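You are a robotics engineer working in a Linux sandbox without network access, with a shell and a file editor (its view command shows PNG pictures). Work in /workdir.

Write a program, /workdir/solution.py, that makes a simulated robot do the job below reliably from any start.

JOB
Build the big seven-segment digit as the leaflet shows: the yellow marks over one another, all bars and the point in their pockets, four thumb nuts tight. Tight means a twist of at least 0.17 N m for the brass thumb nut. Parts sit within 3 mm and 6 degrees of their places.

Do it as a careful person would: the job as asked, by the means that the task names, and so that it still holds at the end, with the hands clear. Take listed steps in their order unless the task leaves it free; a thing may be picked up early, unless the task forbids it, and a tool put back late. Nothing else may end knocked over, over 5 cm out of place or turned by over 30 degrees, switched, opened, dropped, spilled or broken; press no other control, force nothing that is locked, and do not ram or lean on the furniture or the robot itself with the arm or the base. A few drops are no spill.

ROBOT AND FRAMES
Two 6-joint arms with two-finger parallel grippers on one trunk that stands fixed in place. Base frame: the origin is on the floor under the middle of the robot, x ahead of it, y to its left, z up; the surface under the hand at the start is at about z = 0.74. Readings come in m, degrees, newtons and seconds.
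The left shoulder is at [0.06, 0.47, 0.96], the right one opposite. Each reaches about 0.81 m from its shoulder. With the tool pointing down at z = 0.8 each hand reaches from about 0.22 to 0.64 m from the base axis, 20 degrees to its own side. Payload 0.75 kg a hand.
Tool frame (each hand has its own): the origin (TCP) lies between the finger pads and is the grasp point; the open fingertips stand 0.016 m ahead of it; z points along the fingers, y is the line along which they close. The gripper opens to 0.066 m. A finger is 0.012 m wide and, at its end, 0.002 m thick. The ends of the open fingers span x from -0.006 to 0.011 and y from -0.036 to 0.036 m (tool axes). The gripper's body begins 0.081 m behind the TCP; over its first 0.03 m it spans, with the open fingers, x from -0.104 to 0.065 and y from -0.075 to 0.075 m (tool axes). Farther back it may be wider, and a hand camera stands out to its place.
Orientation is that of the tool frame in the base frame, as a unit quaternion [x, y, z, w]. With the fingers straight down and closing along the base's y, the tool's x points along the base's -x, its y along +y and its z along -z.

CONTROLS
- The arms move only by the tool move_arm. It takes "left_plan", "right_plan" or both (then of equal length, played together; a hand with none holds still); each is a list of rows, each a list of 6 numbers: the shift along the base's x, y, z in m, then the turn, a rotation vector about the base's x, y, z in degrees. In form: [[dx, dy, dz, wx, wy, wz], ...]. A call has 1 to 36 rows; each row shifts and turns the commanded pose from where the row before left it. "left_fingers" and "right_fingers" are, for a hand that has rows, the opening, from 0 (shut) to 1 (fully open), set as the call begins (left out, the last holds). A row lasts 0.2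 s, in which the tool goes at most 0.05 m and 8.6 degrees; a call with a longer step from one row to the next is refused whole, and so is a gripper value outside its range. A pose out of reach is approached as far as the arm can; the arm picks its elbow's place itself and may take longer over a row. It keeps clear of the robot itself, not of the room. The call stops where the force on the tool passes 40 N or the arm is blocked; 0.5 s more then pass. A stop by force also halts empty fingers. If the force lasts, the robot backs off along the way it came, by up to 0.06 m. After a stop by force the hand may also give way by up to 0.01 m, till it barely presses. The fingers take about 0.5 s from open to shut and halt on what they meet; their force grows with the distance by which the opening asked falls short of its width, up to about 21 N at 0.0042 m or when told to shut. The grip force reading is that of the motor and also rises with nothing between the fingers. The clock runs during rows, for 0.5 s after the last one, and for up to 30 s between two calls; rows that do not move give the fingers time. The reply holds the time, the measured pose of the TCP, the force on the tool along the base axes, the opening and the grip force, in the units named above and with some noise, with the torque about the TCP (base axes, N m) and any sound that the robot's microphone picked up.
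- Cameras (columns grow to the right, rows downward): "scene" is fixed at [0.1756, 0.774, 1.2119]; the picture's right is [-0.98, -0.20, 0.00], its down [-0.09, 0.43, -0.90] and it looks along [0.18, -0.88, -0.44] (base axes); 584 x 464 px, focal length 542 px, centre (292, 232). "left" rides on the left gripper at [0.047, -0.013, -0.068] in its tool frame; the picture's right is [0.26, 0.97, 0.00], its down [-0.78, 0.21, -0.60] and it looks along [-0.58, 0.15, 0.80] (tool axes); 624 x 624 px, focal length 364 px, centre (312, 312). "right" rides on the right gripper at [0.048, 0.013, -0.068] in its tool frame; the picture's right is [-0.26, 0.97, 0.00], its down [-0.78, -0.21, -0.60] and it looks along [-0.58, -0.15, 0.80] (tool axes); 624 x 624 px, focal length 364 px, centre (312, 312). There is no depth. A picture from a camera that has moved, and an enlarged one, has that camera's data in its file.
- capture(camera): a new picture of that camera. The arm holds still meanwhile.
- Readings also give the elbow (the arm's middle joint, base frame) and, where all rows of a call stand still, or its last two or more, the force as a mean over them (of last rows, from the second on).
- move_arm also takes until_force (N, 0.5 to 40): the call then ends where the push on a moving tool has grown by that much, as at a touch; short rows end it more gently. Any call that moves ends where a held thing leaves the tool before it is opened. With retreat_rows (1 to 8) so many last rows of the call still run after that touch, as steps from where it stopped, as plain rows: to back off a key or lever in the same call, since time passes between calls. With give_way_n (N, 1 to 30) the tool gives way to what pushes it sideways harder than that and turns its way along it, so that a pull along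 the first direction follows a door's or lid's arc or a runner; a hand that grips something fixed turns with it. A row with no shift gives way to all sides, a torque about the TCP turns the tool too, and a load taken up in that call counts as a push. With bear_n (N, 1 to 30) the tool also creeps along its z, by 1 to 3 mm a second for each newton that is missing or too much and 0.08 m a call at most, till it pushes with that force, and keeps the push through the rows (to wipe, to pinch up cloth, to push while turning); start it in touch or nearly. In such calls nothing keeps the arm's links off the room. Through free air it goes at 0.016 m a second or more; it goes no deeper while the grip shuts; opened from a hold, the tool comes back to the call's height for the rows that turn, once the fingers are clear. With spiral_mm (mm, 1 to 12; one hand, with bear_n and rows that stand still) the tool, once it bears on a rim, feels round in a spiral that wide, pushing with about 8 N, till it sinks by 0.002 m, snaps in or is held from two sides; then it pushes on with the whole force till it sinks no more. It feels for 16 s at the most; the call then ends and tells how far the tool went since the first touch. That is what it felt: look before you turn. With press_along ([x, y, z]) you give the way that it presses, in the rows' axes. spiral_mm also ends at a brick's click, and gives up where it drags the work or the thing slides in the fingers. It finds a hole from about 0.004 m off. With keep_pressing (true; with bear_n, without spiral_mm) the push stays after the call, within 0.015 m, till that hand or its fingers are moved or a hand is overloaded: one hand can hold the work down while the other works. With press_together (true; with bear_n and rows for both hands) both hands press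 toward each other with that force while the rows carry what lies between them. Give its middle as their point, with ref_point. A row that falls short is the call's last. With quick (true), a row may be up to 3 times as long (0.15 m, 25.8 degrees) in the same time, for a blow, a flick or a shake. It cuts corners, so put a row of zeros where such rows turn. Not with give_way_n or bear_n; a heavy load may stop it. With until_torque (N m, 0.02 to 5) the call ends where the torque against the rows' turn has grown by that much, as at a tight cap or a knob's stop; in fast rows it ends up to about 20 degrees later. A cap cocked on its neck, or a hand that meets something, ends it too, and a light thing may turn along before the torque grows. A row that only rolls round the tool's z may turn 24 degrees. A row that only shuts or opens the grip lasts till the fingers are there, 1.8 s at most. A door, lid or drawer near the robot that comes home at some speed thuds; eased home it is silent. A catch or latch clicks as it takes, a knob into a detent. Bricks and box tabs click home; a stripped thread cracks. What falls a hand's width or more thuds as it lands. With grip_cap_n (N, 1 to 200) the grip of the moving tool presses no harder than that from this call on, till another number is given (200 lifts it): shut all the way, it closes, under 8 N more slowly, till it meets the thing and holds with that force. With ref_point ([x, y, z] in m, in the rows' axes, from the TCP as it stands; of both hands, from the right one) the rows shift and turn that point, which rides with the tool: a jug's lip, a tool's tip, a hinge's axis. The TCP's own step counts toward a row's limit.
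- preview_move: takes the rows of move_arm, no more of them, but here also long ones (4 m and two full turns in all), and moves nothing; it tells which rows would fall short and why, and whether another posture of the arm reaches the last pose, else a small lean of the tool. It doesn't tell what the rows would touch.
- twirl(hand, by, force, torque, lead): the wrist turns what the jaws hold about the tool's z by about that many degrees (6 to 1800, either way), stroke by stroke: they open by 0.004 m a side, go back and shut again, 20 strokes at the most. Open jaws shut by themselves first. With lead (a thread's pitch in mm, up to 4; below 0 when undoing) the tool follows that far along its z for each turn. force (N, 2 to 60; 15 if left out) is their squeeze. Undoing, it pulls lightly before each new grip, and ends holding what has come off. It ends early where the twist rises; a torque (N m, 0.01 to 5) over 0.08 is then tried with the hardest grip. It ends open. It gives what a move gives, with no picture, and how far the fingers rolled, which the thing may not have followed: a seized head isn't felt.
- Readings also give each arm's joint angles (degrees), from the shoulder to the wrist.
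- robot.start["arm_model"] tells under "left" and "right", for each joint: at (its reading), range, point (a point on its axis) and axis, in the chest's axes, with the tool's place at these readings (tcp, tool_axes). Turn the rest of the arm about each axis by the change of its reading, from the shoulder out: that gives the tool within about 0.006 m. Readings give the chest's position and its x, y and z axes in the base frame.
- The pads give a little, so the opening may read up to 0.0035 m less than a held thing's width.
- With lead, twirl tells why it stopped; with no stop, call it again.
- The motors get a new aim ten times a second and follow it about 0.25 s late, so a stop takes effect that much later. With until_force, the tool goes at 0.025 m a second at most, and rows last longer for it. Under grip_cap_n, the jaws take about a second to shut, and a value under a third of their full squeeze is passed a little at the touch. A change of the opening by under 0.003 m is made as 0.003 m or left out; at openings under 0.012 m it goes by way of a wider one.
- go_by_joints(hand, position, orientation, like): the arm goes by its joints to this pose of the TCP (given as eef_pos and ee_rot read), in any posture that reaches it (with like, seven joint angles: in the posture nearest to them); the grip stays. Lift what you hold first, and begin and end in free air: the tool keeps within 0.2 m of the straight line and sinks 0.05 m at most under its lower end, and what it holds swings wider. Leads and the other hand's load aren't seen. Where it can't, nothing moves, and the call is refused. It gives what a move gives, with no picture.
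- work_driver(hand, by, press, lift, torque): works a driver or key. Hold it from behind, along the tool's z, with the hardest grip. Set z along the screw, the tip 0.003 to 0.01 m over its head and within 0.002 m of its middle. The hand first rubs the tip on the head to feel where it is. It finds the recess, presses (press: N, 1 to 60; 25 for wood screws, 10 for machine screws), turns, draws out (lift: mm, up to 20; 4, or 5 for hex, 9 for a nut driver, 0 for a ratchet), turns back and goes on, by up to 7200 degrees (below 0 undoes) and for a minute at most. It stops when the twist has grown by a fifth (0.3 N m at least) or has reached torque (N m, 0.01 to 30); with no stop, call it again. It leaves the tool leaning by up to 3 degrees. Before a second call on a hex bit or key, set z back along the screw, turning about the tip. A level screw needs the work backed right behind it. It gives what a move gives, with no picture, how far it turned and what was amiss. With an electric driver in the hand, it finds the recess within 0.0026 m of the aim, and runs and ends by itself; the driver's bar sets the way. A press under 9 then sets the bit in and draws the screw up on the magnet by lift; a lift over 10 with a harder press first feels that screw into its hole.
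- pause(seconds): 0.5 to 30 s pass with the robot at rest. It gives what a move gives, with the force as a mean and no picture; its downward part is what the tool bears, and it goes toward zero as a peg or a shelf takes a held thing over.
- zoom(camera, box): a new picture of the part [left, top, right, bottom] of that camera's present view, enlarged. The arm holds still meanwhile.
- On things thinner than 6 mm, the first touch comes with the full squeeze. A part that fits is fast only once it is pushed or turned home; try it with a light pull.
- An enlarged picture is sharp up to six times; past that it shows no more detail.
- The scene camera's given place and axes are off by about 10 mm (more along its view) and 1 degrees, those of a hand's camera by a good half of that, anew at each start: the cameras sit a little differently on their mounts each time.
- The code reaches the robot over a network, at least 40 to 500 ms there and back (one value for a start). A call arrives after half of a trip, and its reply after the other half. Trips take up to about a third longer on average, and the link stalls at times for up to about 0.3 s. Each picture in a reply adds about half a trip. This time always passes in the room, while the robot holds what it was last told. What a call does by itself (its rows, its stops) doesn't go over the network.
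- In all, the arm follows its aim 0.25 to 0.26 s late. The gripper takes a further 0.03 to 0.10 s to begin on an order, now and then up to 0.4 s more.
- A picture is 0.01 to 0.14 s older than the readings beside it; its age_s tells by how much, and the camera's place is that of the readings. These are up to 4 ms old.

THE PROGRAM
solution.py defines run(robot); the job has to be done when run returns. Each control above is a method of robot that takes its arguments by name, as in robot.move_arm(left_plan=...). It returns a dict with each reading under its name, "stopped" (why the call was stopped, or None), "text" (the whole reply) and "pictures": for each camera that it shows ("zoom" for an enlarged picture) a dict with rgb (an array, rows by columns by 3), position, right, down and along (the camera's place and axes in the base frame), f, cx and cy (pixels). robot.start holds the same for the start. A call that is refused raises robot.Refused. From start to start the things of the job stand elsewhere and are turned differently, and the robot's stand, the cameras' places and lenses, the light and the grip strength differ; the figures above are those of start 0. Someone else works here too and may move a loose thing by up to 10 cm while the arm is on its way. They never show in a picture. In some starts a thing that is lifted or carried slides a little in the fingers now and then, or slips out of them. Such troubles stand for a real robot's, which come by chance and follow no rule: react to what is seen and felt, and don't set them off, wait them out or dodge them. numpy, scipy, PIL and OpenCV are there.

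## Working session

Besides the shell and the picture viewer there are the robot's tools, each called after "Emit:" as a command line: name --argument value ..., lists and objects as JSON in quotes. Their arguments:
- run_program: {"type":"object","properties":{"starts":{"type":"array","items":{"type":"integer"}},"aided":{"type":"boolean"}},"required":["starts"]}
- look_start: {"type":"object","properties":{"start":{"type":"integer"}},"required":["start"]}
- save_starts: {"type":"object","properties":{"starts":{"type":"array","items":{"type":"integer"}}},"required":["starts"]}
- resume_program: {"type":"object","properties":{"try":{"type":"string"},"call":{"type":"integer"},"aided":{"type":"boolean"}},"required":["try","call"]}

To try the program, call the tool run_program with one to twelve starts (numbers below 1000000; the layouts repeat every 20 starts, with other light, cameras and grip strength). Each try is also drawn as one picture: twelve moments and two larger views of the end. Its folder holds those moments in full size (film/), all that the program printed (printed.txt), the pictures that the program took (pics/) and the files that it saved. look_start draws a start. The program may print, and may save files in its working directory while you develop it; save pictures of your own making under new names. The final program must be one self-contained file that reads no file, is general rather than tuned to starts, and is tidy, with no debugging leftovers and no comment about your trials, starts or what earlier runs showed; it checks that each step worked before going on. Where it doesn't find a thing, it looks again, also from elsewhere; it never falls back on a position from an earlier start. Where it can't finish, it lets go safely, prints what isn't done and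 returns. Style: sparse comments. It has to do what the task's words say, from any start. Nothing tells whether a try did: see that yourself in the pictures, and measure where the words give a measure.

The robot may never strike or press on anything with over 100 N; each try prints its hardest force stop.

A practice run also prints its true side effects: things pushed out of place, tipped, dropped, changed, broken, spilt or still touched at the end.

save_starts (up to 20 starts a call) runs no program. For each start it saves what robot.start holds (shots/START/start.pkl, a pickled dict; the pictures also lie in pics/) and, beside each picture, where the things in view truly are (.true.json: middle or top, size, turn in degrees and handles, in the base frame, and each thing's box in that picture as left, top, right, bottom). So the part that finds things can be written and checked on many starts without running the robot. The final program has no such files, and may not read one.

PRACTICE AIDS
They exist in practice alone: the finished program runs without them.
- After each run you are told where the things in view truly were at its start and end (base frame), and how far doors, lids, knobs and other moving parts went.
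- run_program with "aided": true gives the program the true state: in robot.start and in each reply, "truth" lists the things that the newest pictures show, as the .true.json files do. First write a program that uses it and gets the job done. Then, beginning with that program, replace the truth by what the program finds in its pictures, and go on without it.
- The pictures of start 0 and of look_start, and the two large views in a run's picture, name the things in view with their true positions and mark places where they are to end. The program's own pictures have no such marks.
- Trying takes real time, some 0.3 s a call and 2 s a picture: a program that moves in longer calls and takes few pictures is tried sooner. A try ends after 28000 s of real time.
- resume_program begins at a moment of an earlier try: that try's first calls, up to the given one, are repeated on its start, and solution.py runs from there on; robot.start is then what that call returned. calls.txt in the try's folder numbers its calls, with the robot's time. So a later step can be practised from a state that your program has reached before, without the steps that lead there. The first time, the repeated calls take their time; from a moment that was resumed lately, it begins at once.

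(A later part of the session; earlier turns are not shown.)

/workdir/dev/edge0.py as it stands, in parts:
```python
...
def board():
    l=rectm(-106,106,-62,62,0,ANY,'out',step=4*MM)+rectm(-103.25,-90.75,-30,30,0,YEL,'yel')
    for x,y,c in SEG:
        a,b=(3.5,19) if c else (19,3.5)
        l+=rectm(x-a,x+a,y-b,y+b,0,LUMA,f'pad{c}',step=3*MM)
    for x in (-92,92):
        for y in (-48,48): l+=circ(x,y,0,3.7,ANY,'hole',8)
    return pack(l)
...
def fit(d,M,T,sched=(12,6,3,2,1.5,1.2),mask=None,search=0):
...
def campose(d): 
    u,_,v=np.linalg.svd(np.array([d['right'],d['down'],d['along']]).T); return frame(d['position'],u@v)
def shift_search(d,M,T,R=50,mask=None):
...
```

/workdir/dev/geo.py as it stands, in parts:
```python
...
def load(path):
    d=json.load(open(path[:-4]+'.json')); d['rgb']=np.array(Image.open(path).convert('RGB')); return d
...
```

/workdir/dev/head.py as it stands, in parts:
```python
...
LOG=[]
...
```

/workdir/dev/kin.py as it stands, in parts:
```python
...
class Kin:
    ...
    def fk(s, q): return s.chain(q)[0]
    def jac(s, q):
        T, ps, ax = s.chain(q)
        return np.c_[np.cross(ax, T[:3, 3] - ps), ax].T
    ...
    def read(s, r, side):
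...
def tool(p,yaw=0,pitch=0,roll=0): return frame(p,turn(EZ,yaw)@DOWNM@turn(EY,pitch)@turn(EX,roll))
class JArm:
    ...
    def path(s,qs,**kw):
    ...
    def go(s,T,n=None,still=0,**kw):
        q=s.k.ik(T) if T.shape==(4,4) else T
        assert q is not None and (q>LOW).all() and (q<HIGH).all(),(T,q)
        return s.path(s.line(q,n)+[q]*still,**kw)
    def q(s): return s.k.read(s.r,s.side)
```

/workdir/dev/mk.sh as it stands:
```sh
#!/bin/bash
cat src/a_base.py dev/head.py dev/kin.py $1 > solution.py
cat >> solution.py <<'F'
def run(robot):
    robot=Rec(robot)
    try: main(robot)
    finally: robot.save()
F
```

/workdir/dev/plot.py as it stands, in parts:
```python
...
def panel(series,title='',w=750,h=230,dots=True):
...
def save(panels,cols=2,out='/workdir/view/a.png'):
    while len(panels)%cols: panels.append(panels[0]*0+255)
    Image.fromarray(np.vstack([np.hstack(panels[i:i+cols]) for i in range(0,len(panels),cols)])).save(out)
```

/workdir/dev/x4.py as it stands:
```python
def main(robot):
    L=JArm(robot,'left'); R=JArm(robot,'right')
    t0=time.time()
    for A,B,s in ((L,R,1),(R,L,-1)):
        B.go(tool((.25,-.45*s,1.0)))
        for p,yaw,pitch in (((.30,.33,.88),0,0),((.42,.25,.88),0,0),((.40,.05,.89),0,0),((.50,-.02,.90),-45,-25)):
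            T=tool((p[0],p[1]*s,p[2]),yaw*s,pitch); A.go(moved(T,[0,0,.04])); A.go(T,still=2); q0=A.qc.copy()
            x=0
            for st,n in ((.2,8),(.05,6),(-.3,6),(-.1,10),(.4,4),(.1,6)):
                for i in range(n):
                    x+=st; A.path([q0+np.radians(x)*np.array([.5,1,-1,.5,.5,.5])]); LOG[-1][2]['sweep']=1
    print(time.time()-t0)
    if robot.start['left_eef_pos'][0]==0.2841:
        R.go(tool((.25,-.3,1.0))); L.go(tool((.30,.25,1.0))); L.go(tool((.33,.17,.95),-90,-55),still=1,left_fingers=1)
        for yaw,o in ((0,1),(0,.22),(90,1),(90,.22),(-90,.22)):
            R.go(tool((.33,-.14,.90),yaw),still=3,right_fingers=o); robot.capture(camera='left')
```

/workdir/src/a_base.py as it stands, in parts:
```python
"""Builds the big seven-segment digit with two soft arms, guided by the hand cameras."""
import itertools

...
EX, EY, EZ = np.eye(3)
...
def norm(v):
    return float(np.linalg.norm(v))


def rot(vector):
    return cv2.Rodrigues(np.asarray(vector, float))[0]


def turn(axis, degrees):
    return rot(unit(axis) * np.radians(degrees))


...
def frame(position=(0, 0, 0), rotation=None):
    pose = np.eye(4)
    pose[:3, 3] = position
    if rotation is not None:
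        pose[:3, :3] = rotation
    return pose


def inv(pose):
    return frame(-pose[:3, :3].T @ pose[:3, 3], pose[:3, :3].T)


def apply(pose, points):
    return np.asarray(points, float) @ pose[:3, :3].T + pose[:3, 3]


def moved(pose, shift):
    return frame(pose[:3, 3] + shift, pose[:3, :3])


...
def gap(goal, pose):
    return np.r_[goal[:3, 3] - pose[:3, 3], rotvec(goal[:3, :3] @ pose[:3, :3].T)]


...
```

View /workdir/view/a.jpg

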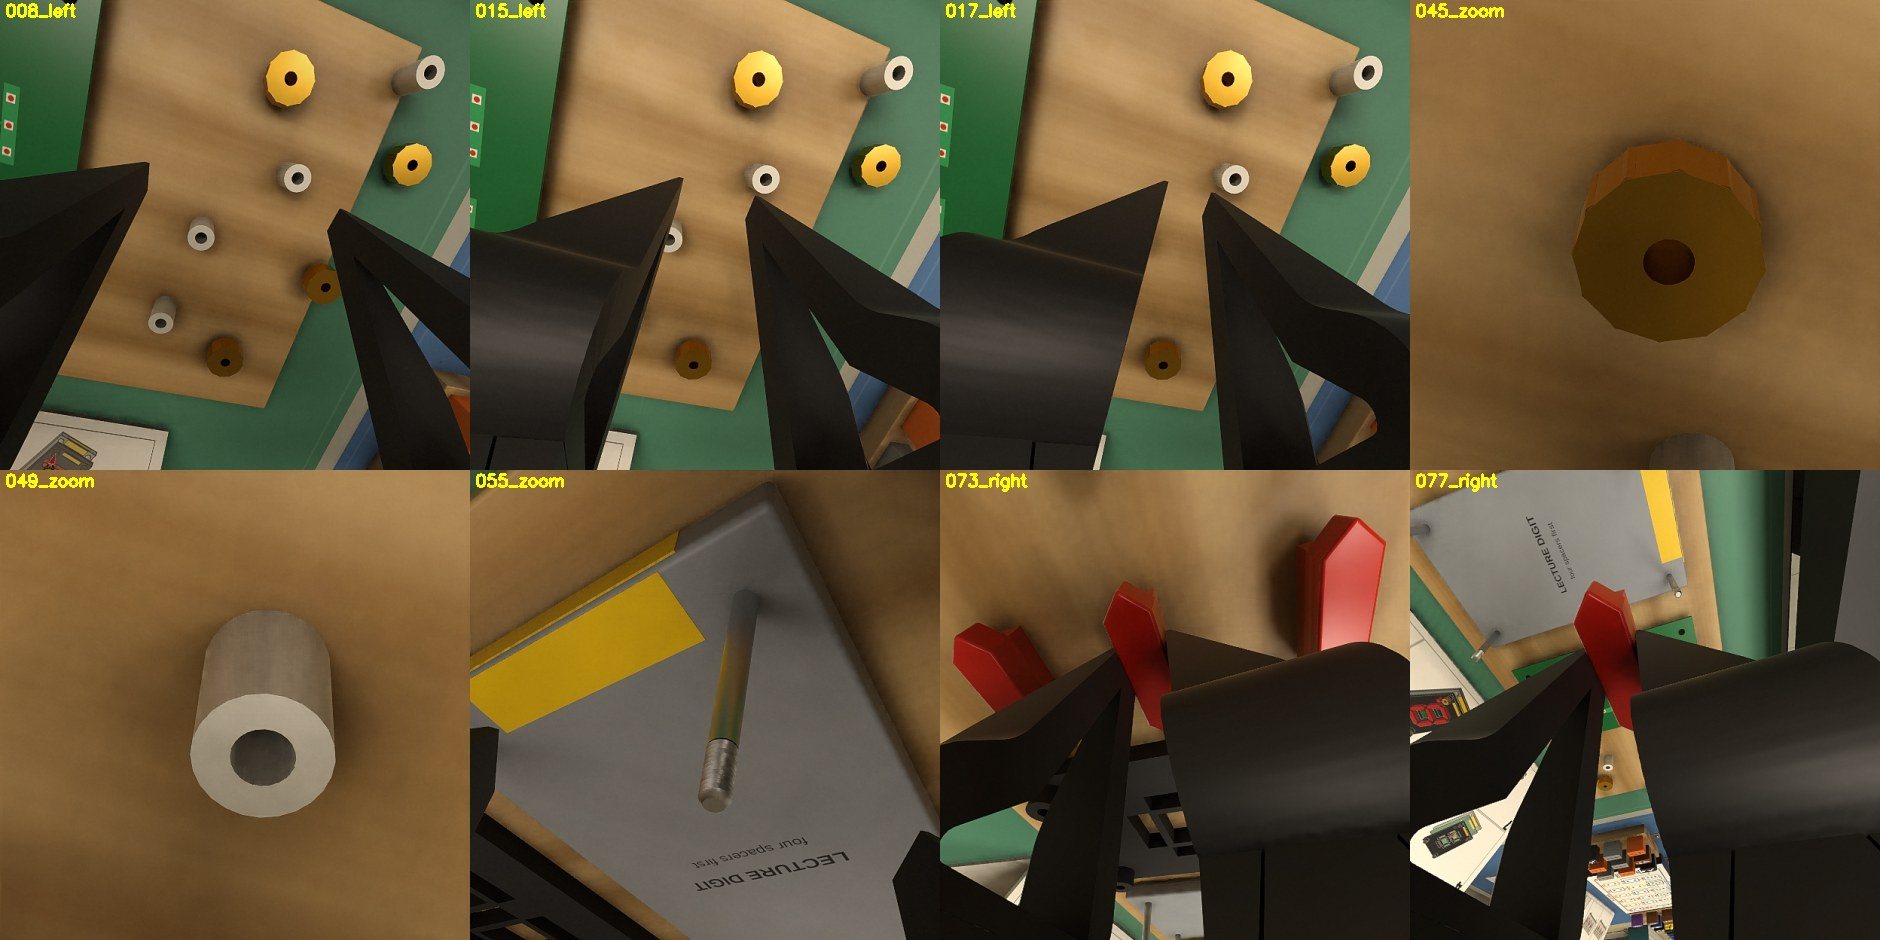

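```bash
cd /workdir/dev; cat x5.py; cat > m8.py <<'E'
from edge0 import *
exec(open('kin.py').read())
import pickle, plot
np.set_printoptions(suppress=True,linewidth=220,precision=2)
L=pickle.load(open('../runs/008_start0/log.pkl','rb'))
D=[]
for n,kw,r in L:
    if n=='move_arm' and r.get('side')=='left':
        k=Kin('left'); q=k.read(r,'left'); tau=k.jac(q).T@np.r_[r['left_force'],r['left_torque']]
        D.append((np.degrees(r['qc'][-1]),np.degrees(q),tau))
D=np.array(D)[3:]; print(D.shape, L[10][2]['text'])
i=np.arange(len(D)); P=[]
for j in range(6):
    P.append(plot.panel([(i,D[:,0,j]-D[0,0,j]),(i,D[:,1,j]-D[0,1,j])],f'J{j+1} cmd(red) q(green)',w=900,h=190,dots=False))
    P.append(plot.panel([(D[:,0,j]-D[:,1,j],D[:,2,j],1)],f'tau vs cmd-q',w=500,h=190))
plot.save(P)
E
python3 m8.py
```

```text
def main(robot):
    A=JArm(robot,'left')
    T=tool((.42,.25,.88)); A.go(moved(T,[0,0,.04])); A.go(T,still=2); q0=A.qc.copy()
    for kick in (0,1):
        for j in (4,3,5,0):
            x=0
            for st,n in ((.05,16),(-.05,26),(.05,10)):
                for i in range(n):
                    x+=st*(2 if j==5 else .6 if j==0 else 1); q=q0+np.radians(x)*np.eye(6)[j]
                    A.path([q+np.radians(3)*np.eye(6)[5],q] if kick else [q]); LOG[-1][2]['sweep']=(kick,j)
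(415, 3, 6) time: 12.0
left_eef_pos: [0.417, 0.2509, 0.8854]
left_ee_rot: [0.001, 1.0, -0.008, -0.001]
left_force: [-0.1, -0.4, 1.6]
left_torque: [0.03, 0.05, 0.01]
left_gripper_width: 0.0659
left_grasp_force: 0.0
left_joint angles: [31.2, 18.6, 0.0, 99.2, 0.9, 61.9, 30.6]
left_elbow: [0.19, 0.3909, 1.225]
right_eef_pos: [0.3485, -0.2311, 1.0569]
right_ee_rot: [-0.002, 1.0, -0.006, -0.007]
right_force: [-0.8, 0.3, -0.5]
right_torque: [0.07, 0.01, 0.01]
right_gripper_width: 0.0659
right_grasp_force: 0.0
right_joint angles: [39.6, 3.7, 0.0, 86.2, 0.0, 91.3, 39.4]
right_elbow: [0.1208, -0.42, 1.2561]
left joints allow a turn about the tool's z of: [200.0, -140.0]
chest position: [-0.0001, 0.0, 0.9602]
chest axes: [[1.0, 0.0, 0.0], [0.0, 1.0, 0.0], [0.0, 0.0, 1.0]]
```

View /workdir/view/a.png

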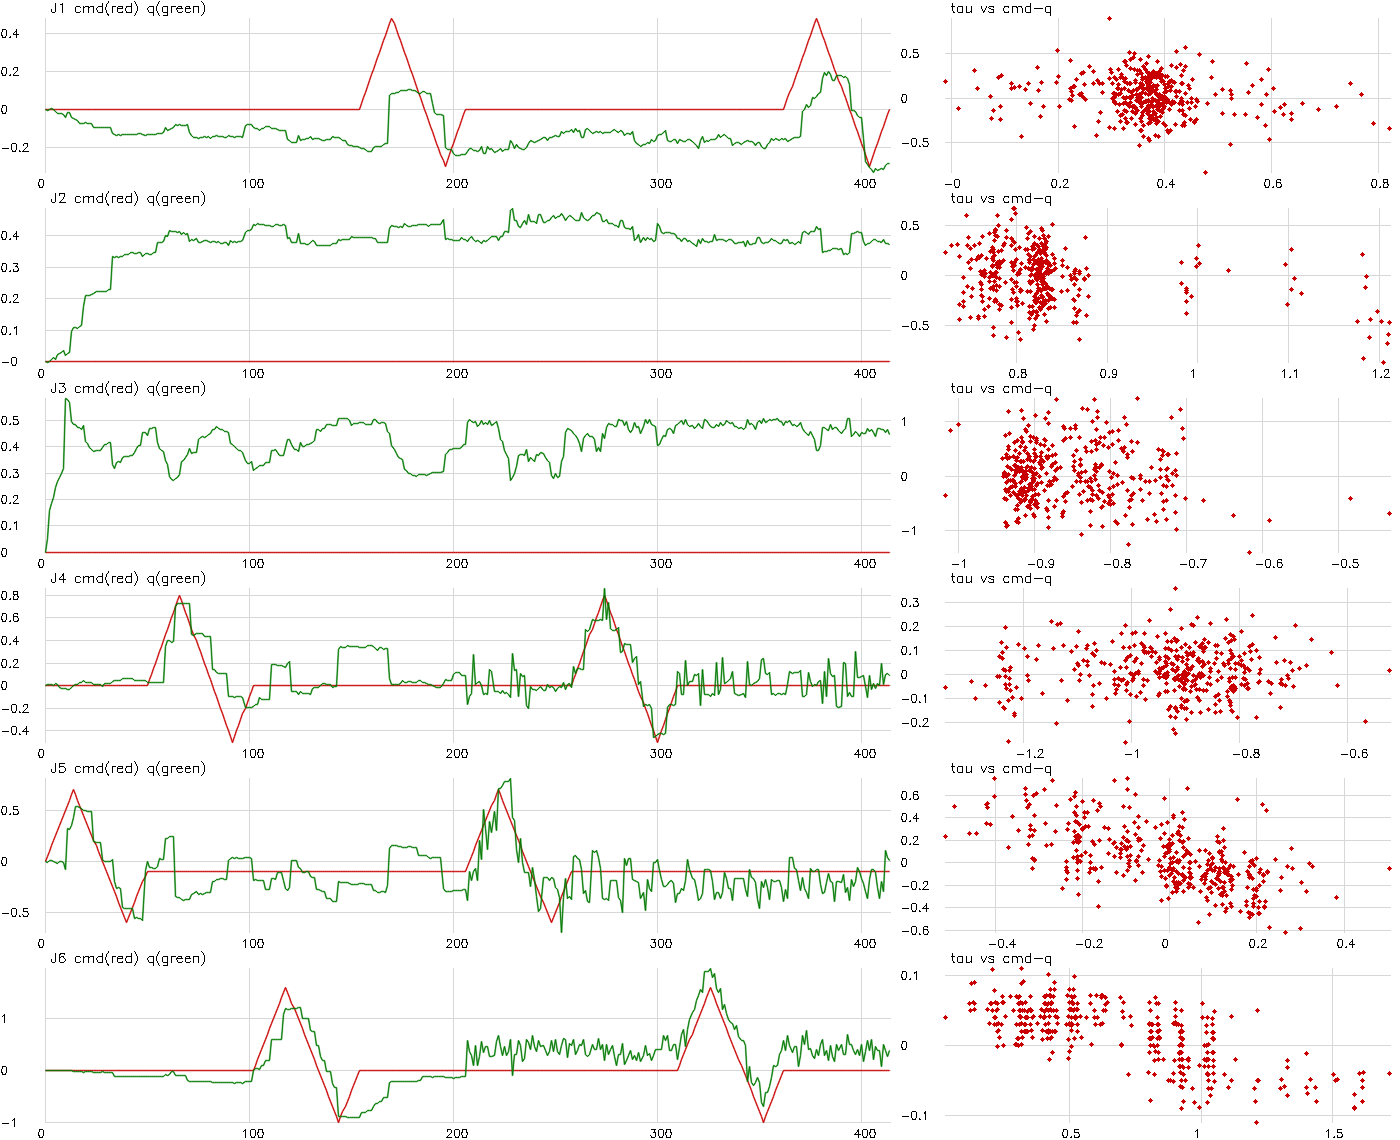

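```bash
cd /workdir; cat > dev/x6.py <<'E'
def main(robot):
    A=JArm(robot,'left'); B=JArm(robot,'right'); B.go(tool((.25,-.45,1.0)))
    T=tool((.40,.075,.86),0,10); A.go(moved(T,[0,0,.04])); A.go(T,still=2); q0=A.qc.copy()
    def shot(tag):
        LOG[-1][2]['tag']=tag; robot.capture(camera='left')
    for i in range(10):
        A.path([q0+np.radians(3)*np.eye(6)[5],q0]); shot('wig')
    for i in range(5):
        A.path([q0+np.radians(3)*np.eye(6)[5],q0,q0,q0,q0]); shot('wigstill')
    for i in range(14):
        A.go(moved(T,[0,.0005*(i+1),0])); shot('y')
    T=A.cmd
    for i in range(14):
        A.go(moved(T,[0,0,-.001*(i+1)])); shot('z')
E
dev/mk.sh dev/x6.py
```

```text
(no output)
```

Emit:
run_program --starts '[0]' --aided true

```text
start 0: the program ran to its end; ended at 57 s after 89 calls; force stops 0; side effects: none; picture: runs/009_start0/film.png
truly, at the start (base frame, m): green lamp board middle [0.385, 0.075, 0.765], turned -90.0 degrees; black reflector middle [0.385, -0.235, 0.759], turned -90.0 degrees; red decimal point middle [0.452, -0.435, 0.76], turned 37.0 degrees; red segment bar middle [0.295, -0.345, 0.76], turned -90.0 degrees; red segment bar middle [0.295, -0.42, 0.76], turned -90.0 degrees; red segment bar middle [0.347, -0.345, 0.76], turned -90.0 degrees; red segment bar middle [0.347, -0.42, 0.76], turned -90.0 degrees; red segment bar middle [0.399, -0.345, 0.76], turned -90.0 degrees; red segment bar middle [0.399, -0.42, 0.76], turned -90.0 degrees; red segment bar middle [0.451, -0.345, 0.76], turned -90.0 degrees; white spacer middle [0.385, 0.21, 0.759], turned -107.0 degrees; white spacer middle [0.445, 0.201, 0.759], turned 56.0 degrees; white spacer middle [0.338, 0.251, 0.759], turned -104.0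 degrees; white spacer middle [0.269, 0.297, 0.759], turned -108.0 degrees; brass thumb nut middle [0.293, 0.231, 0.756], turned 104.0 degrees; brass thumb nut middle [0.31, 0.321, 0.747], turned -73.0 degrees
truly, at the end (base frame, m): green lamp board middle [0.385, 0.075, 0.765], turned -90.0 degrees; black reflector middle [0.385, -0.235, 0.759], turned -90.0 degrees; red decimal point middle [0.452, -0.435, 0.76], turned 37.0 degrees; red segment bar middle [0.295, -0.345, 0.76], turned -90.0 degrees; red segment bar middle [0.295, -0.42, 0.76], turned -90.0 degrees; red segment bar middle [0.347, -0.345, 0.76], turned -90.0 degrees; red segment bar middle [0.347, -0.42, 0.76], turned -90.0 degrees; red segment bar middle [0.399, -0.345, 0.76], turned -90.0 degrees; red segment bar middle [0.399, -0.42, 0.76], turned -90.0 degrees; red segment bar middle [0.451, -0.345, 0.76], turned -90.0 degrees; white spacer middle [0.385, 0.21, 0.759], turned -107.0 degrees; white spacer middle [0.445, 0.201, 0.759], turned 56.0 degrees; white spacer middle [0.338, 0.251, 0.759], turned -104.0 degrees; white spacer middle [0.269, 0.297, 0.759], turned -108.0 degrees; brass thumb nut middle [0.293, 0.231, 0.756], turned 104.0 degrees; brass thumb nut middle [0.31, 0.321, 0.747], turned -73.0 degrees
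```

```bash
cd /workdir/dev; cat > m9.py <<'E'
from edge0 import *
exec(open('kin.py').read())
import pickle, plot, glob
np.set_printoptions(suppress=True,linewidth=220,precision=2)
L=pickle.load(open('../runs/009_start0/log.pkl','rb'))
F=sorted(glob.glob('../runs/009_start0/pics/*_left.png'))[1:]
M=board(); W=frame((.385,.075,.760)); k=Kin('left'); D=[]
mv=[e[2] for e in L if 'tag' in e[2]]
T=None
for f,r in zip(F,mv):
    d=load(f); C=campose(d)
    T=shift_search(d,M,inv(C)@W) if T is None else inv(C)@Cp@T
    T,res,ok,sc,uv=fit(d,M,T); Cp=C
    D.append((C,T,k.read(r,'left'),r['qc'][-1],frame(r['left_eef_pos'],Rotation.from_quat(r['left_ee_rot']).as_matrix())))
N=inv(D[0][4])@D[0][0]; W=D[0][0]@D[0][1]
print(res[ok].std(),ok.sum())
vis=np.array([gap(W@inv(T)@inv(N),D[0][4]) for C,T,q,qc,E in D]); rd=np.array([gap(E,D[0][4]) for C,T,q,qc,E in D]); cam=np.array([gap(C@inv(N),D[0][4]) for C,T,q,qc,E in D]); cm=np.array([gap(k.fk(qc),k.fk(D[0][3])) for C,T,q,qc,E in D])
i=np.arange(len(D)); P=[]
for j in range(6):
    s=1000 if j<3 else 57.3
    P.append(plot.panel([(i,vis[:,j]*s),(i,rd[:,j]*s),(i,cam[:,j]*s),(i,cm[:,j]*s)],f'{"x y z rx ry rz".split()[j]} vision(red) reading(green) campose(blue) cmd(orange)',w=700,h=260))
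plot.save(P)
E
python3 m9.py
```

```text
0.5976535119472636 326
```

View /workdir/view/a.png

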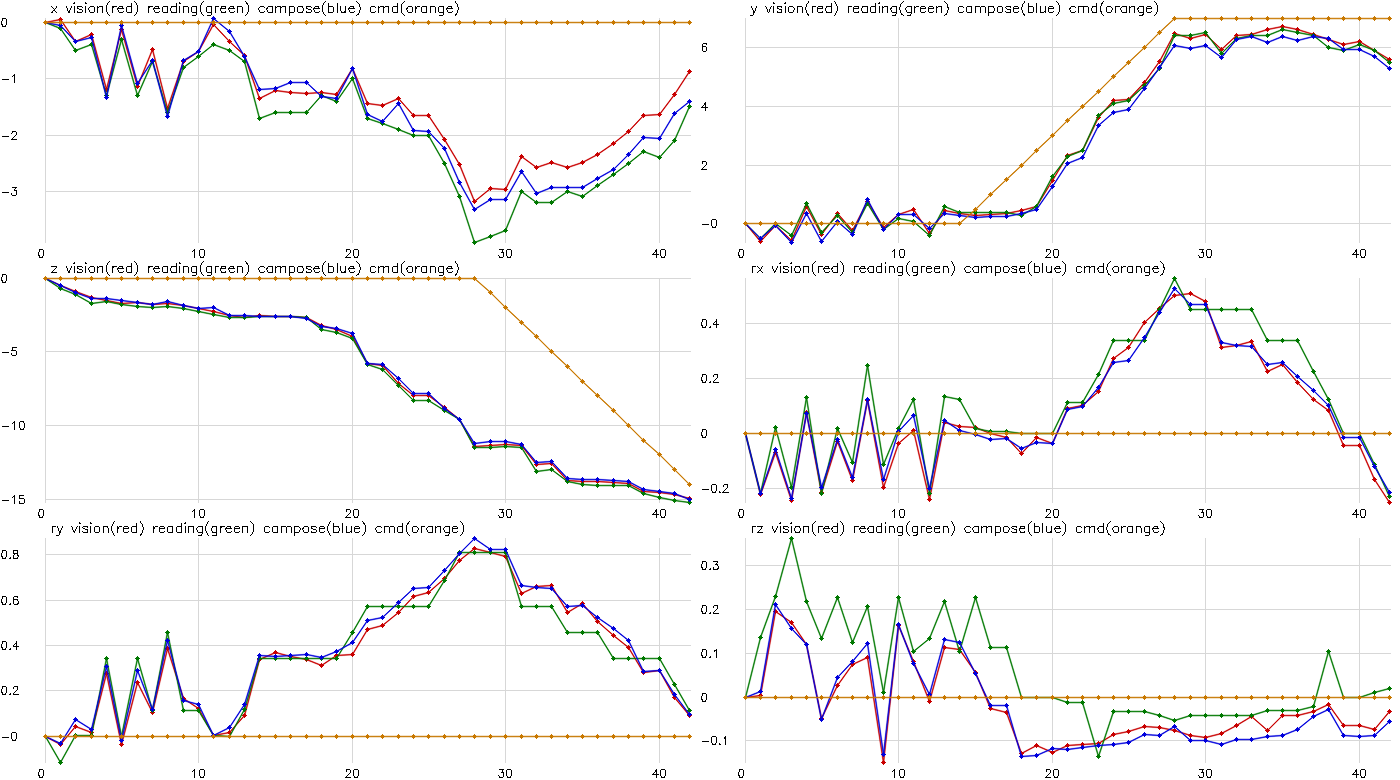

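```bash
cd /workdir
cat > src/b_arm.py <<'E'


DOWN = np.diag([-1.0, 1.0, -1.0])
LINKS = np.array([[0, 0, 0], [0.05955, 0, 0.3], [0, 0, 0.3], [0, 0, 0], [0, 0, 0], [0, 0, 0.1998]])
LOWEST = np.radians([-170, -100, 26, -170, 15, -170])
HIGHEST = np.radians([170, 66, 170, 170, 122, 170])
PLAY = np.radians([0.24, 0.6, 0.6, 0.12, 0.08, 0.25])
STICKINESS = np.array([0.25, 0.3, 0.3, 0.03, 0.03, 0.01])
FULL_OPENING = 0.066


def pointing(yaw, pitch=0.0, roll=0.0):
    """A tool orientation; a positive pitch leans the fingertips toward the camera's side."""
    return turn(EZ, yaw) @ DOWN @ turn(EY, pitch) @ turn(EX, roll)


def read_pose(reply, side):
    return frame(reply[side + '_eef_pos'], Rotation.from_quat(reply[side + '_ee_rot']).as_matrix())


class Arm:
    """One arm. Poses are true ones: the joints' readings plus their calibrated offsets."""

    def __init__(self, robot, side):
        self.robot, self.side = robot, side
        self.sign = 1 if side == 'left' else -1
        self.shoulder = np.array(robot.start['chest position']).round(3) + [0.06, 0.47 * self.sign, 0]
        self.axes = np.array([-self.sign * EZ, EY, EY, -self.sign * EZ, EY, -self.sign * EZ])
        self.offset, self.droop = np.zeros(6), np.zeros(6)
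        self.stopped = None
        self.take(robot.start)
        self.command = self.q.copy()

    def chain(self, q):
        point, rotation, points, axes = self.shoulder, np.eye(3), [], []
        for axis, link, amount in zip(self.axes, LINKS, q):
            points.append(point)
            axes.append(rotation @ axis)
            rotation = rotation @ rot(axis * amount)
            point = point + rotation @ link
        return frame(point, rotation), np.array(points), np.array(axes)

    def forward(self, q):
        return self.chain(q)[0]

    def jacobian(self, q, at=np.zeros(3)):
        pose, points, axes = self.chain(q)
        return np.c_[np.cross(axes, apply(pose, at) - points), axes].T

    def solve(self, pose):
        """The joint readings that put the tool at this pose, or None."""
        x, y, z = pose[:3, 3] - LINKS[5, 2] * pose[:3, 2] - self.shoulder
        upper, fore, skew = norm(LINKS[1]), LINKS[2, 2], math.atan2(LINKS[1, 0], LINKS[1, 2])
        cosine = (x * x + y * y + z * z - upper ** 2 - fore ** 2) / (2 * upper * fore)
        if abs(cosine) > 1:
            return None
        bend, heading = math.acos(cosine), math.atan2(y, x)
        lean = math.atan2(math.hypot(x, y), z) - math.atan2(fore * math.sin(bend), upper + fore * cosine)
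        wrist = (rot(EZ * heading) @ rot(EY * (lean + bend))).T @ pose[:3, :3]
        q = np.array([-self.sign * heading, lean - skew, bend + skew,
                      -self.sign * math.atan2(wrist[1, 2], wrist[0, 2]),
                      math.acos(min(1, max(-1, wrist[2, 2]))),
                      -self.sign * math.atan2(wrist[2, 1], -wrist[2, 0])]) - self.offset
        return q if (q > LOWEST).all() and (q < HIGHEST).all() else None

    def pose_at(self, q):
        return self.forward(q + self.offset)

    @property
    def pose(self):
        return self.pose_at(self.q)

    def refined(self, q, measured, spread):
        """The joints near q that best explain a measured tool pose."""
        weights = np.r_[np.full(3, 1e4), np.full(3, 1 / spread)]
        system = np.r_[self.jacobian(q) * weights[:, None], np.eye(6) * 2e3]
        wanted = np.r_[gap(measured, self.forward(q)) * weights, np.zeros(6)]
        return q + np.linalg.lstsq(system, wanted, rcond=None)[0]

    def take(self, reply):
        rounded = np.radians(np.delete(reply[self.side + '_joint angles'], 2))
        self.q = self.refined(rounded, read_pose(reply, self.side), 7e-4)
        self.width = reply[self.side + '_gripper_width']
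        self.force = np.array(reply[self.side + '_force'])
        self.torque = np.array(reply[self.side + '_torque'])

    def send(self, commands, **options):
        """Plays joint commands as rows; tells whether they all ran."""
        poses = [self.forward(q) for q in [self.command, *commands]]
        rows = [gap(b, a) * np.repeat([1, 180 / np.pi], 3) for a, b in zip(poses, poses[1:])]
        for first in range(0, len(rows), 36):
            plan = np.array(rows[first:first + 36])
            reply = self.robot.move_arm(**{self.side + '_plan': plan.tolist()}, **options)
            self.take(reply)
            self.command, self.stopped = commands[first + len(plan) - 1], reply['stopped']
            if self.stopped or np.abs(self.q - self.command).max() > np.radians(9):
                self.command, self.droop = self.q.copy(), np.zeros(6)
                return False
        return True

    def through(self, waypoints, pace=1.0, **options):
        """Goes through these joint positions, the last with the joints' play taken up."""
        before, way = self.q, np.sign(waypoints[-1] - ([self.q] + waypoints)[-2])
        ends = [q - self.droop for q in waypoints[:-1]] + [waypoints[-1] - self.droop + way * PLAY]
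        commands = []
        for start, end in zip([self.command] + ends, ends):
            swing = np.abs(end - start)
            count = math.ceil(max(swing.sum() / 0.14, swing[:3].sum() / 0.06, 1e-6) / pace)
            commands += [start + (end - start) * (i + 1) / count for i in range(count)]
        done = self.send(commands + commands[-1:], **options)
        if done:
            self.learn(before, way)
        return done

    def learn(self, before, way):
        lag = self.q - self.command
        slid = (self.q - before) * way > np.radians(0.08)
        self.droop = np.where(slid, lag + way * PLAY, np.clip(self.droop, lag - PLAY, lag + PLAY))

    def nudge(self, error, at=np.zeros(3), lever=0.04):
        """One feedback step that moves the tool's point `at` by error (shift and turn)."""
        weights = np.r_[1, 1, 0.6, np.full(3, lever)]
        system = np.r_[self.jacobian(self.q + self.offset, at) * weights[:, None], np.diag(STICKINESS) * 0.05]
        change = np.linalg.lstsq(system, np.r_[error * weights, np.zeros(6)], rcond=None)[0]
        before, way = self.q, np.sign(change) * (np.abs(change) > np.radians(0.03))
        command = np.where(way != 0, self.q + change - self.droop + way * PLAY, self.command)
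        count = math.ceil(np.abs(command - self.command).sum() / 0.06 + 1e-6)
        if self.send([self.command + (command - self.command) * (i + 1) / count for i in range(count)]):
            self.learn(before, way)

    def fingers(self, opening, **options):
        fraction = float(np.clip(opening / FULL_OPENING, 0, 1))
        self.send([self.command] * 2, **{self.side + '_fingers': fraction}, **options)
E
sed -i 's/^import itertools/import itertools\nimport math/' src/a_base.py
cat > dev/rec.py <<'E'


import pickle, time, os
LOG=[]
class Rec:
    def __init__(s,robot):
        s.r=robot; s.start=robot.start; s.Refused=robot.Refused
        s.add('start',{},robot.start)
    def add(s,name,kw,r):
        d={k:v for k,v in r.items() if k!='pictures'}
        d['pictures']={c:{a:b for a,b in p.items() if a!='rgb'} for c,p in r['pictures'].items()}
        LOG.append((name,kw,d))
    def __getattr__(s,name):
        def f(**kw):
            r=getattr(s.r,name)(**kw); s.add(name,kw,r); return r
        return f
    def save(s):
        pickle.dump(LOG,open('log.pkl','wb'))
def note(**k): LOG[-1][2].update(k)
np.set_printoptions(suppress=True,linewidth=200,precision=2)
E
cat > dev/mk.sh <<'E'
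#!/bin/bash
cat $(ls src/*.py | grep -v z_run) dev/rec.py "$@" > solution.py
cat >> solution.py <<'F'
def run(robot):
    robot=Rec(robot)
    try: main(robot)
    finally: robot.save()
F
python3 -c "compile(open('solution.py').read(),'s','exec')"
E
cat > dev/x7.py <<'E'
def main(robot):
    L=Arm(robot,'left'); R=Arm(robot,'right')
    at=np.array([0,0,.02])
    for A,B,s in ((L,R,1),(R,L,-1)):
        B.through([B.solve(frame((.25,-.45*s,1.0),pointing(0)))])
        for n,(p,yaw,pitch) in enumerate((((.30,.33,.88),0,0),((.42,.25,.88),60,0),((.40,.02,.89),0,0),((.55,-.02,.90),-45,-35),((.50,.0,.90),-90,-30),((.50,.0,.90),90,30))):
            T=frame((p[0],p[1]*s,p[2]),pointing(yaw*s,pitch))
            A.through([A.solve(moved(T,[0,0,.05]))]); A.through([A.solve(moved(T,[0,0,.02]))])
            G=T@frame(at)
            for i in range(22):
                e=gap(G,A.pose@frame(at)); note(err=e.copy(),case=(s,n),q=A.q,c=A.command,droop=A.droop)
                lat=norm(e[:2]); h=-e[2]
                if h<-.008: break
                e[2]=-max(.0015*(lat<.0007),(h-.003)*.6) if h>0 else -.0015
                A.nudge(e,at)
E
dev/mk.sh dev/x7.py
```

```text
(no output)
```

Emit:
run_program --starts '[0,29]' --aided true

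```text
start 0: the program ran to its end; ended at 252 s after 193 calls; force stops 0; side effects: none; picture: runs/010_start0/film.png
truly, at the start (base frame, m): green lamp board middle [0.385, 0.075, 0.765], turned -90.0 degrees; black reflector middle [0.385, -0.235, 0.759], turned -90.0 degrees; red decimal point middle [0.452, -0.435, 0.76], turned 37.0 degrees; red segment bar middle [0.295, -0.345, 0.76], turned -90.0 degrees; red segment bar middle [0.295, -0.42, 0.76], turned -90.0 degrees; red segment bar middle [0.347, -0.345, 0.76], turned -90.0 degrees; red segment bar middle [0.347, -0.42, 0.76], turned -90.0 degrees; red segment bar middle [0.399, -0.345, 0.76], turned -90.0 degrees; red segment bar middle [0.399, -0.42, 0.76], turned -90.0 degrees; red segment bar middle [0.451, -0.345, 0.76], turned -90.0 degrees; white spacer middle [0.385, 0.21, 0.759], turned -107.0 degrees; white spacer middle [0.445, 0.201, 0.759], turned 56.0 degrees; white spacer middle [0.338, 0.251, 0.759], turned -104.0 degrees; white spacer middle [0.269, 0.297, 0.759], turned -108.0 degrees; brass thumb nut middle [0.293, 0.231, 0.756], turned 104.0 degrees; brass thumb nut middle [0.31, 0.321, 0.747], turned -73.0 degrees
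truly, at the end (base frame, m): green lamp board middle [0.385, 0.075, 0.765], turned -90.0 degrees; black reflector middle [0.385, -0.235, 0.759], turned -90.0 degrees; red segment bar middle [0.295, -0.345, 0.76], turned -90.0 degrees; red segment bar middle [0.295, -0.42, 0.76], turned -90.0 degrees; red segment bar middle [0.347, -0.345, 0.76], turned -90.0 degrees; red segment bar middle [0.399, -0.42, 0.76], turned -90.0 degrees; white spacer middle [0.385, 0.21, 0.759], turned -107.0 degrees; white spacer middle [0.445, 0.201, 0.759], turned 56.0 degrees; white spacer middle [0.338, 0.251, 0.759], turned -104.0 degrees; white spacer middle [0.269, 0.297, 0.759], turned -108.0 degrees; brass thumb nut middle [0.293, 0.231, 0.756], turned 104.0 degrees; brass thumb nut middle [0.31, 0.321, 0.747], turned -73.0 degrees; brass thumb nut middle [0.397, 0.296, 0.756], turned 141.0 degrees; brass thumb nut middle [0.469, 0.25, 0.756], turned 90.0 degrees; big digit leaflet middle [0.653, 0.018, 0.873], turned -92.0 degrees; digit base middle [0.385, -0.08, 0.783], turned -90.0 degrees

start 29: the program ran to its end; ended at 323 s after 195 calls; force stops 0; side effects: none; picture: runs/010_start29/film.png
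truly, at the start (base frame, m): green lamp board middle [0.435, 0.125, 0.765], turned -90.0 degrees; black reflector middle [0.435, -0.185, 0.759], turned -90.0 degrees; red decimal point middle [0.534, -0.388, 0.76], turned -64.0 degrees; red segment bar middle [0.345, -0.295, 0.76], turned -90.0 degrees; red segment bar middle [0.345, -0.37, 0.76], turned -90.0 degrees; red segment bar middle [0.397, -0.295, 0.76], turned -90.0 degrees; red segment bar middle [0.397, -0.37, 0.76], turned -90.0 degrees; red segment bar middle [0.449, -0.295, 0.76], turned -90.0 degrees; red segment bar middle [0.449, -0.37, 0.76], turned -90.0 degrees; red segment bar middle [0.501, -0.295, 0.76], turned -90.0 degrees; white spacer middle [0.366, 0.368, 0.747], turned 166.0 degrees; white spacer middle [0.45, 0.319, 0.759], turned -109.0 degrees; white spacer middle [0.395, 0.303, 0.759], turned -154.0 degrees; white spacer middle [0.519, 0.232, 0.759], turned 90.0 degrees; brass thumb nut middle [0.451, 0.271, 0.756], turned 36.0 degrees; brass thumb nut middle [0.347, 0.248, 0.756], turned -71.0 degrees
truly, at the end (base frame, m): green lamp board middle [0.435, 0.125, 0.765], turned -90.0 degrees; black reflector middle [0.435, -0.185, 0.759], turned -90.0 degrees; red decimal point middle [0.534, -0.388, 0.76], turned -64.0 degrees; red segment bar middle [0.345, -0.295, 0.76], turned -90.0 degrees; red segment bar middle [0.345, -0.37, 0.76], turned -90.0 degrees; red segment bar middle [0.397, -0.295, 0.76], turned -90.0 degrees; red segment bar middle [0.397, -0.37, 0.76], turned -90.0 degrees; red segment bar middle [0.449, -0.295, 0.76], turned -90.0 degrees; red segment bar middle [0.449, -0.37, 0.76], turned -90.0 degrees; white spacer middle [0.366, 0.368, 0.747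], turned 166.0 degrees; white spacer middle [0.45, 0.319, 0.759], turned -109.0 degrees; white spacer middle [0.395, 0.303, 0.759], turned -154.0 degrees; white spacer middle [0.519, 0.232, 0.759], turned 90.0 degrees; brass thumb nut middle [0.451, 0.271, 0.756], turned 36.0 degrees; brass thumb nut middle [0.347, 0.248, 0.756], turned -71.0 degrees; brass thumb nut middle [0.421, 0.375, 0.747], turned -7.0 degrees
```

```bash
cd /workdir/dev; cat > m10.py <<'E'
import pickle,sys,numpy as np,plot
np.set_printoptions(suppress=True,linewidth=220,precision=2)
P=[];allr=[]
for f in sys.argv[1:]:
    L=pickle.load(open(f'../runs/{f}/log.pkl','rb')); C={}
    for n,k,r in L:
        if 'case' in r: C.setdefault(r['case'],[]).append(r['err'])
    for c,e in C.items():
        e=np.array(e); i=np.arange(len(e)); allr+=[x for x in e if abs(x[2])<.009 and x[2]>-.002]
        P.append(plot.panel([(i,np.clip(e[:,0]*1e3,-3,3)),(i,np.clip(e[:,1]*1e3,-3,3)),(i,np.clip(-e[:,2]*1e3/3,-3,3)),(i,np.degrees(np.linalg.norm(e[:,3:],axis=1)))],f'{f[4:]} {c}',w=380,h=170))
plot.save(P,4); a=np.array(allr); print(len(a),np.percentile(np.hypot(a[:,0],a[:,1])*1e3,[50,75,90,97]),np.percentile(np.degrees(np.linalg.norm(a[:,3:],axis=1)),[50,90]))
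E
python3 m10.py 010_start0 010_start29
```

```text
178 [1.05 1.72 2.56 3.42] [0.35 0.61]
```

View /workdir/view/a.png

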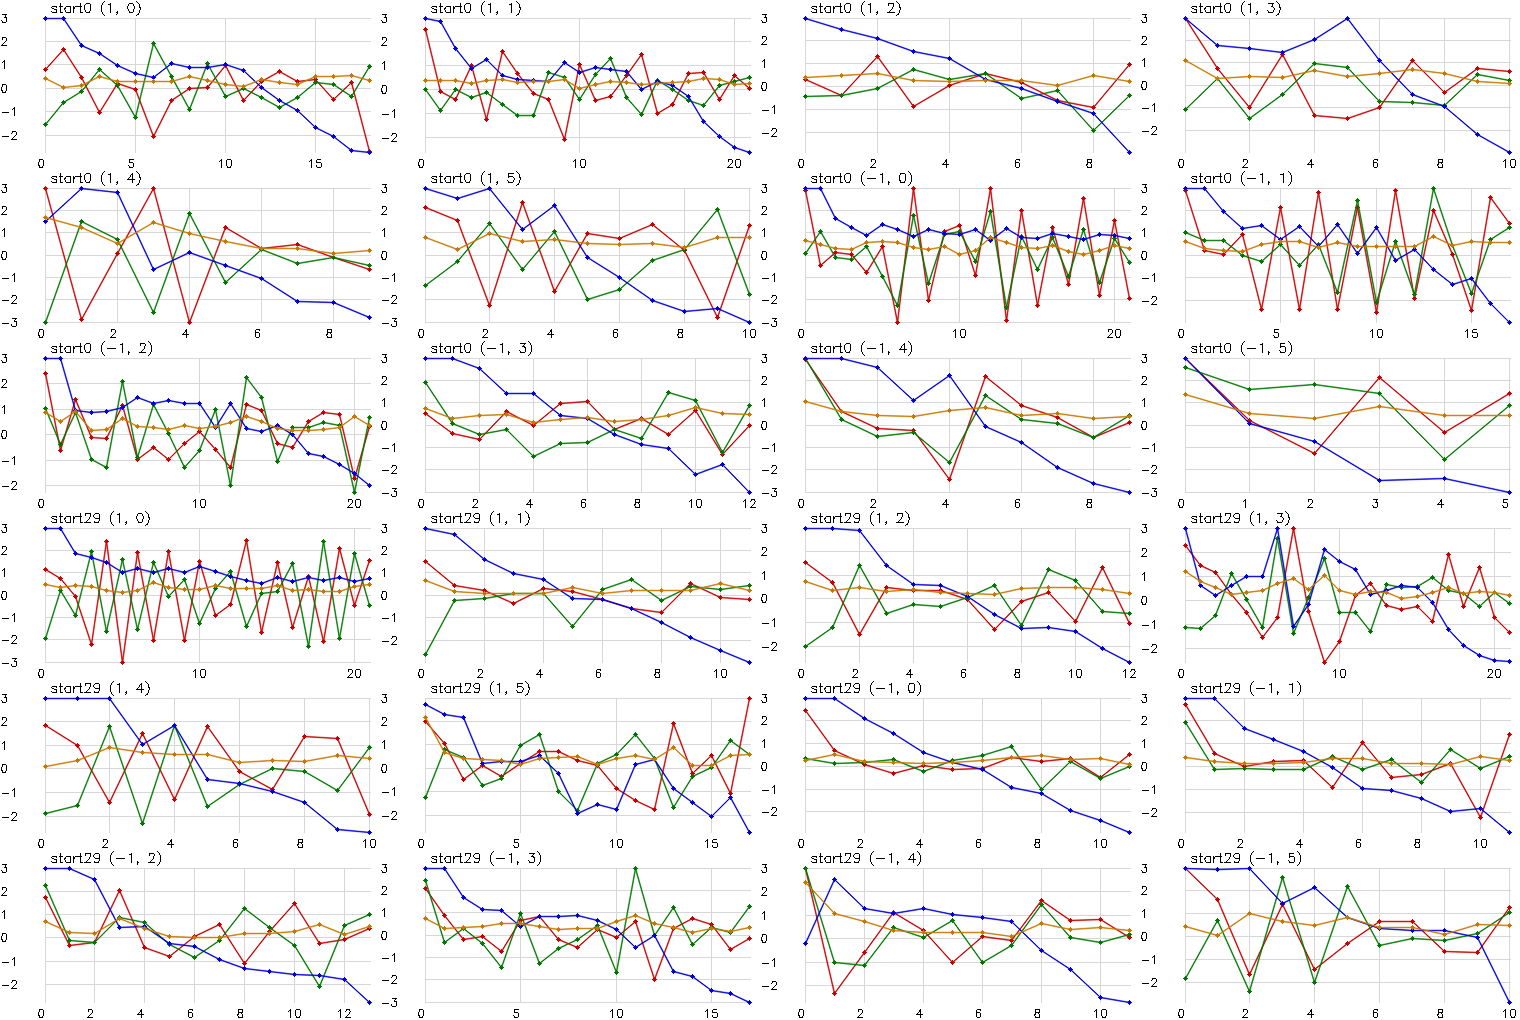

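```bash
cd /workdir/dev; cat > m11.py <<'E'
import pickle,sys,numpy as np,plot
np.set_printoptions(suppress=True,linewidth=220,precision=2)
P=[]
for f,case in (('010_start0',(-1,0)),('010_start29',(1,0)),('010_start29',(1,3))):
    L=pickle.load(open(f'../runs/{f}/log.pkl','rb'))
    D=[r for n,k,r in L if r.get('case')==case]
    q=np.degrees([r['q'] for r in D]); c=np.degrees([r['c'] for r in D]); i=np.arange(len(q)); print(q[0],np.diff([r['time'] for r in D]))
    P.append([plot.panel([(i,c[:,j]-q[-1,j]),(i,q[:,j]-q[-1,j])],f'J{j+1} cmd red',w=480,h=180) for j in range(6)])
plot.save([p[j] for j in range(6) for p in P],3)
E
python3 m11.py
```

```text
[ 30.48  -6.1  129.69   0.1   56.91  30.83] [1.  1.  0.8 0.8 1.  1.  1.2 1.  0.8 0.8 0.8 0.8 1.  1.4 1.  1.  1.  0.8 0.8 0.9 1. ]
[ 30.15  -6.   129.7   -0.19  56.72  30.22] [1.3 1.2 1.3 1.6 1.4 1.3 1.4 1.3 1.4 1.4 1.4 1.1 1.4 1.4 1.4 1.4 1.3 1.3 1.5 1.3 1.4]
[45.04 54.93 36.53  0.11 54.71 -0.21] [1.4 1.2 1.1 1.1 1.2 1.1 1.4 1.1 1.2 1.1 1.2 1.2 1.1 1.2 1.2 1.1 1.2 1.2 1.2 1.2 1.1]
```

View /workdir/view/a.png

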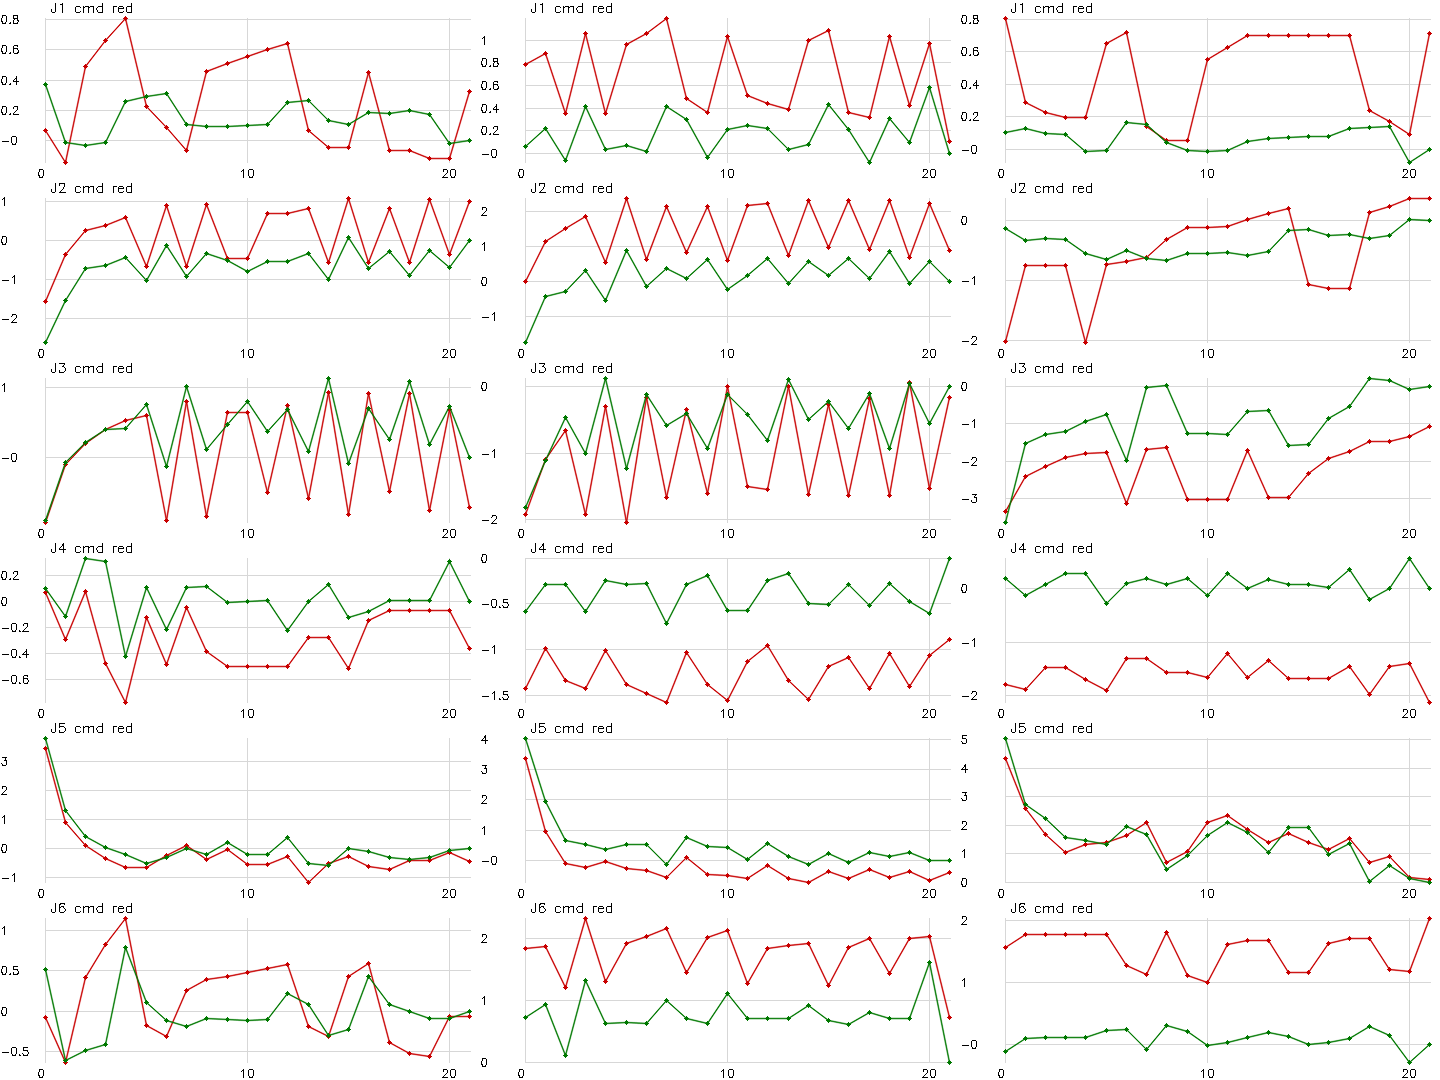

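```bash
cd /workdir; cat > dev/x7.py <<'E'
PLAY[:]=np.radians([0.2,0.35,0.35,0.05,0.03,0.2])
def nud(A,e,at,stick,gain,dz):
    w=np.r_[1,1,1,np.full(3,.04)]
    J=A.jacobian(A.q+A.offset,at)
    S=np.r_[J*w[:,None],np.diag(stick)]
    ch=gain*np.linalg.lstsq(S,np.r_[e*w,np.zeros(6)],rcond=None)[0]+np.linalg.solve(J,[0,0,dz,0,0,0])
    A.send([A.command+ch])
def main(robot):
    L=Arm(robot,'left'); R=Arm(robot,'right')
    at=np.array([0,0,.02])
    for A,B,s in ((L,R,1),(R,L,-1)):
        B.through([B.solve(frame((.25,-.45*s,1.0),pointing(0)))])
        for n,(p,yaw,pitch) in enumerate((((.30,.33,.88),0,0),((.40,.02,.89),0,0),((.55,-.02,.90),-45,-35),((.50,.0,.90),90,30))):
          for v,(stick,gain) in enumerate((([0]*6,.6),([.15,.02,.15,.003,.003,.001],.6),([.15,.02,.15,.003,.003,.001],.35))):
            T=frame((p[0],p[1]*s,p[2]),pointing(yaw*s,pitch))
            A.through([A.solve(moved(T,[0,0,.06]))]); A.through([A.solve(moved(T,[0,0,.018]))])
            G=T@frame(at)
            for i in range(22):
                e=gap(G,A.pose@frame(at)); note(err=e.copy(),case=(v,s,n),q=A.q,c=A.command,droop=A.droop)
                h=-e[2]
                if h<-.008: break
                e[2]=0
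                nud(A,e,at,stick,gain,-.002)
E
dev/mk.sh dev/x7.py
```

```text
(no output)
```

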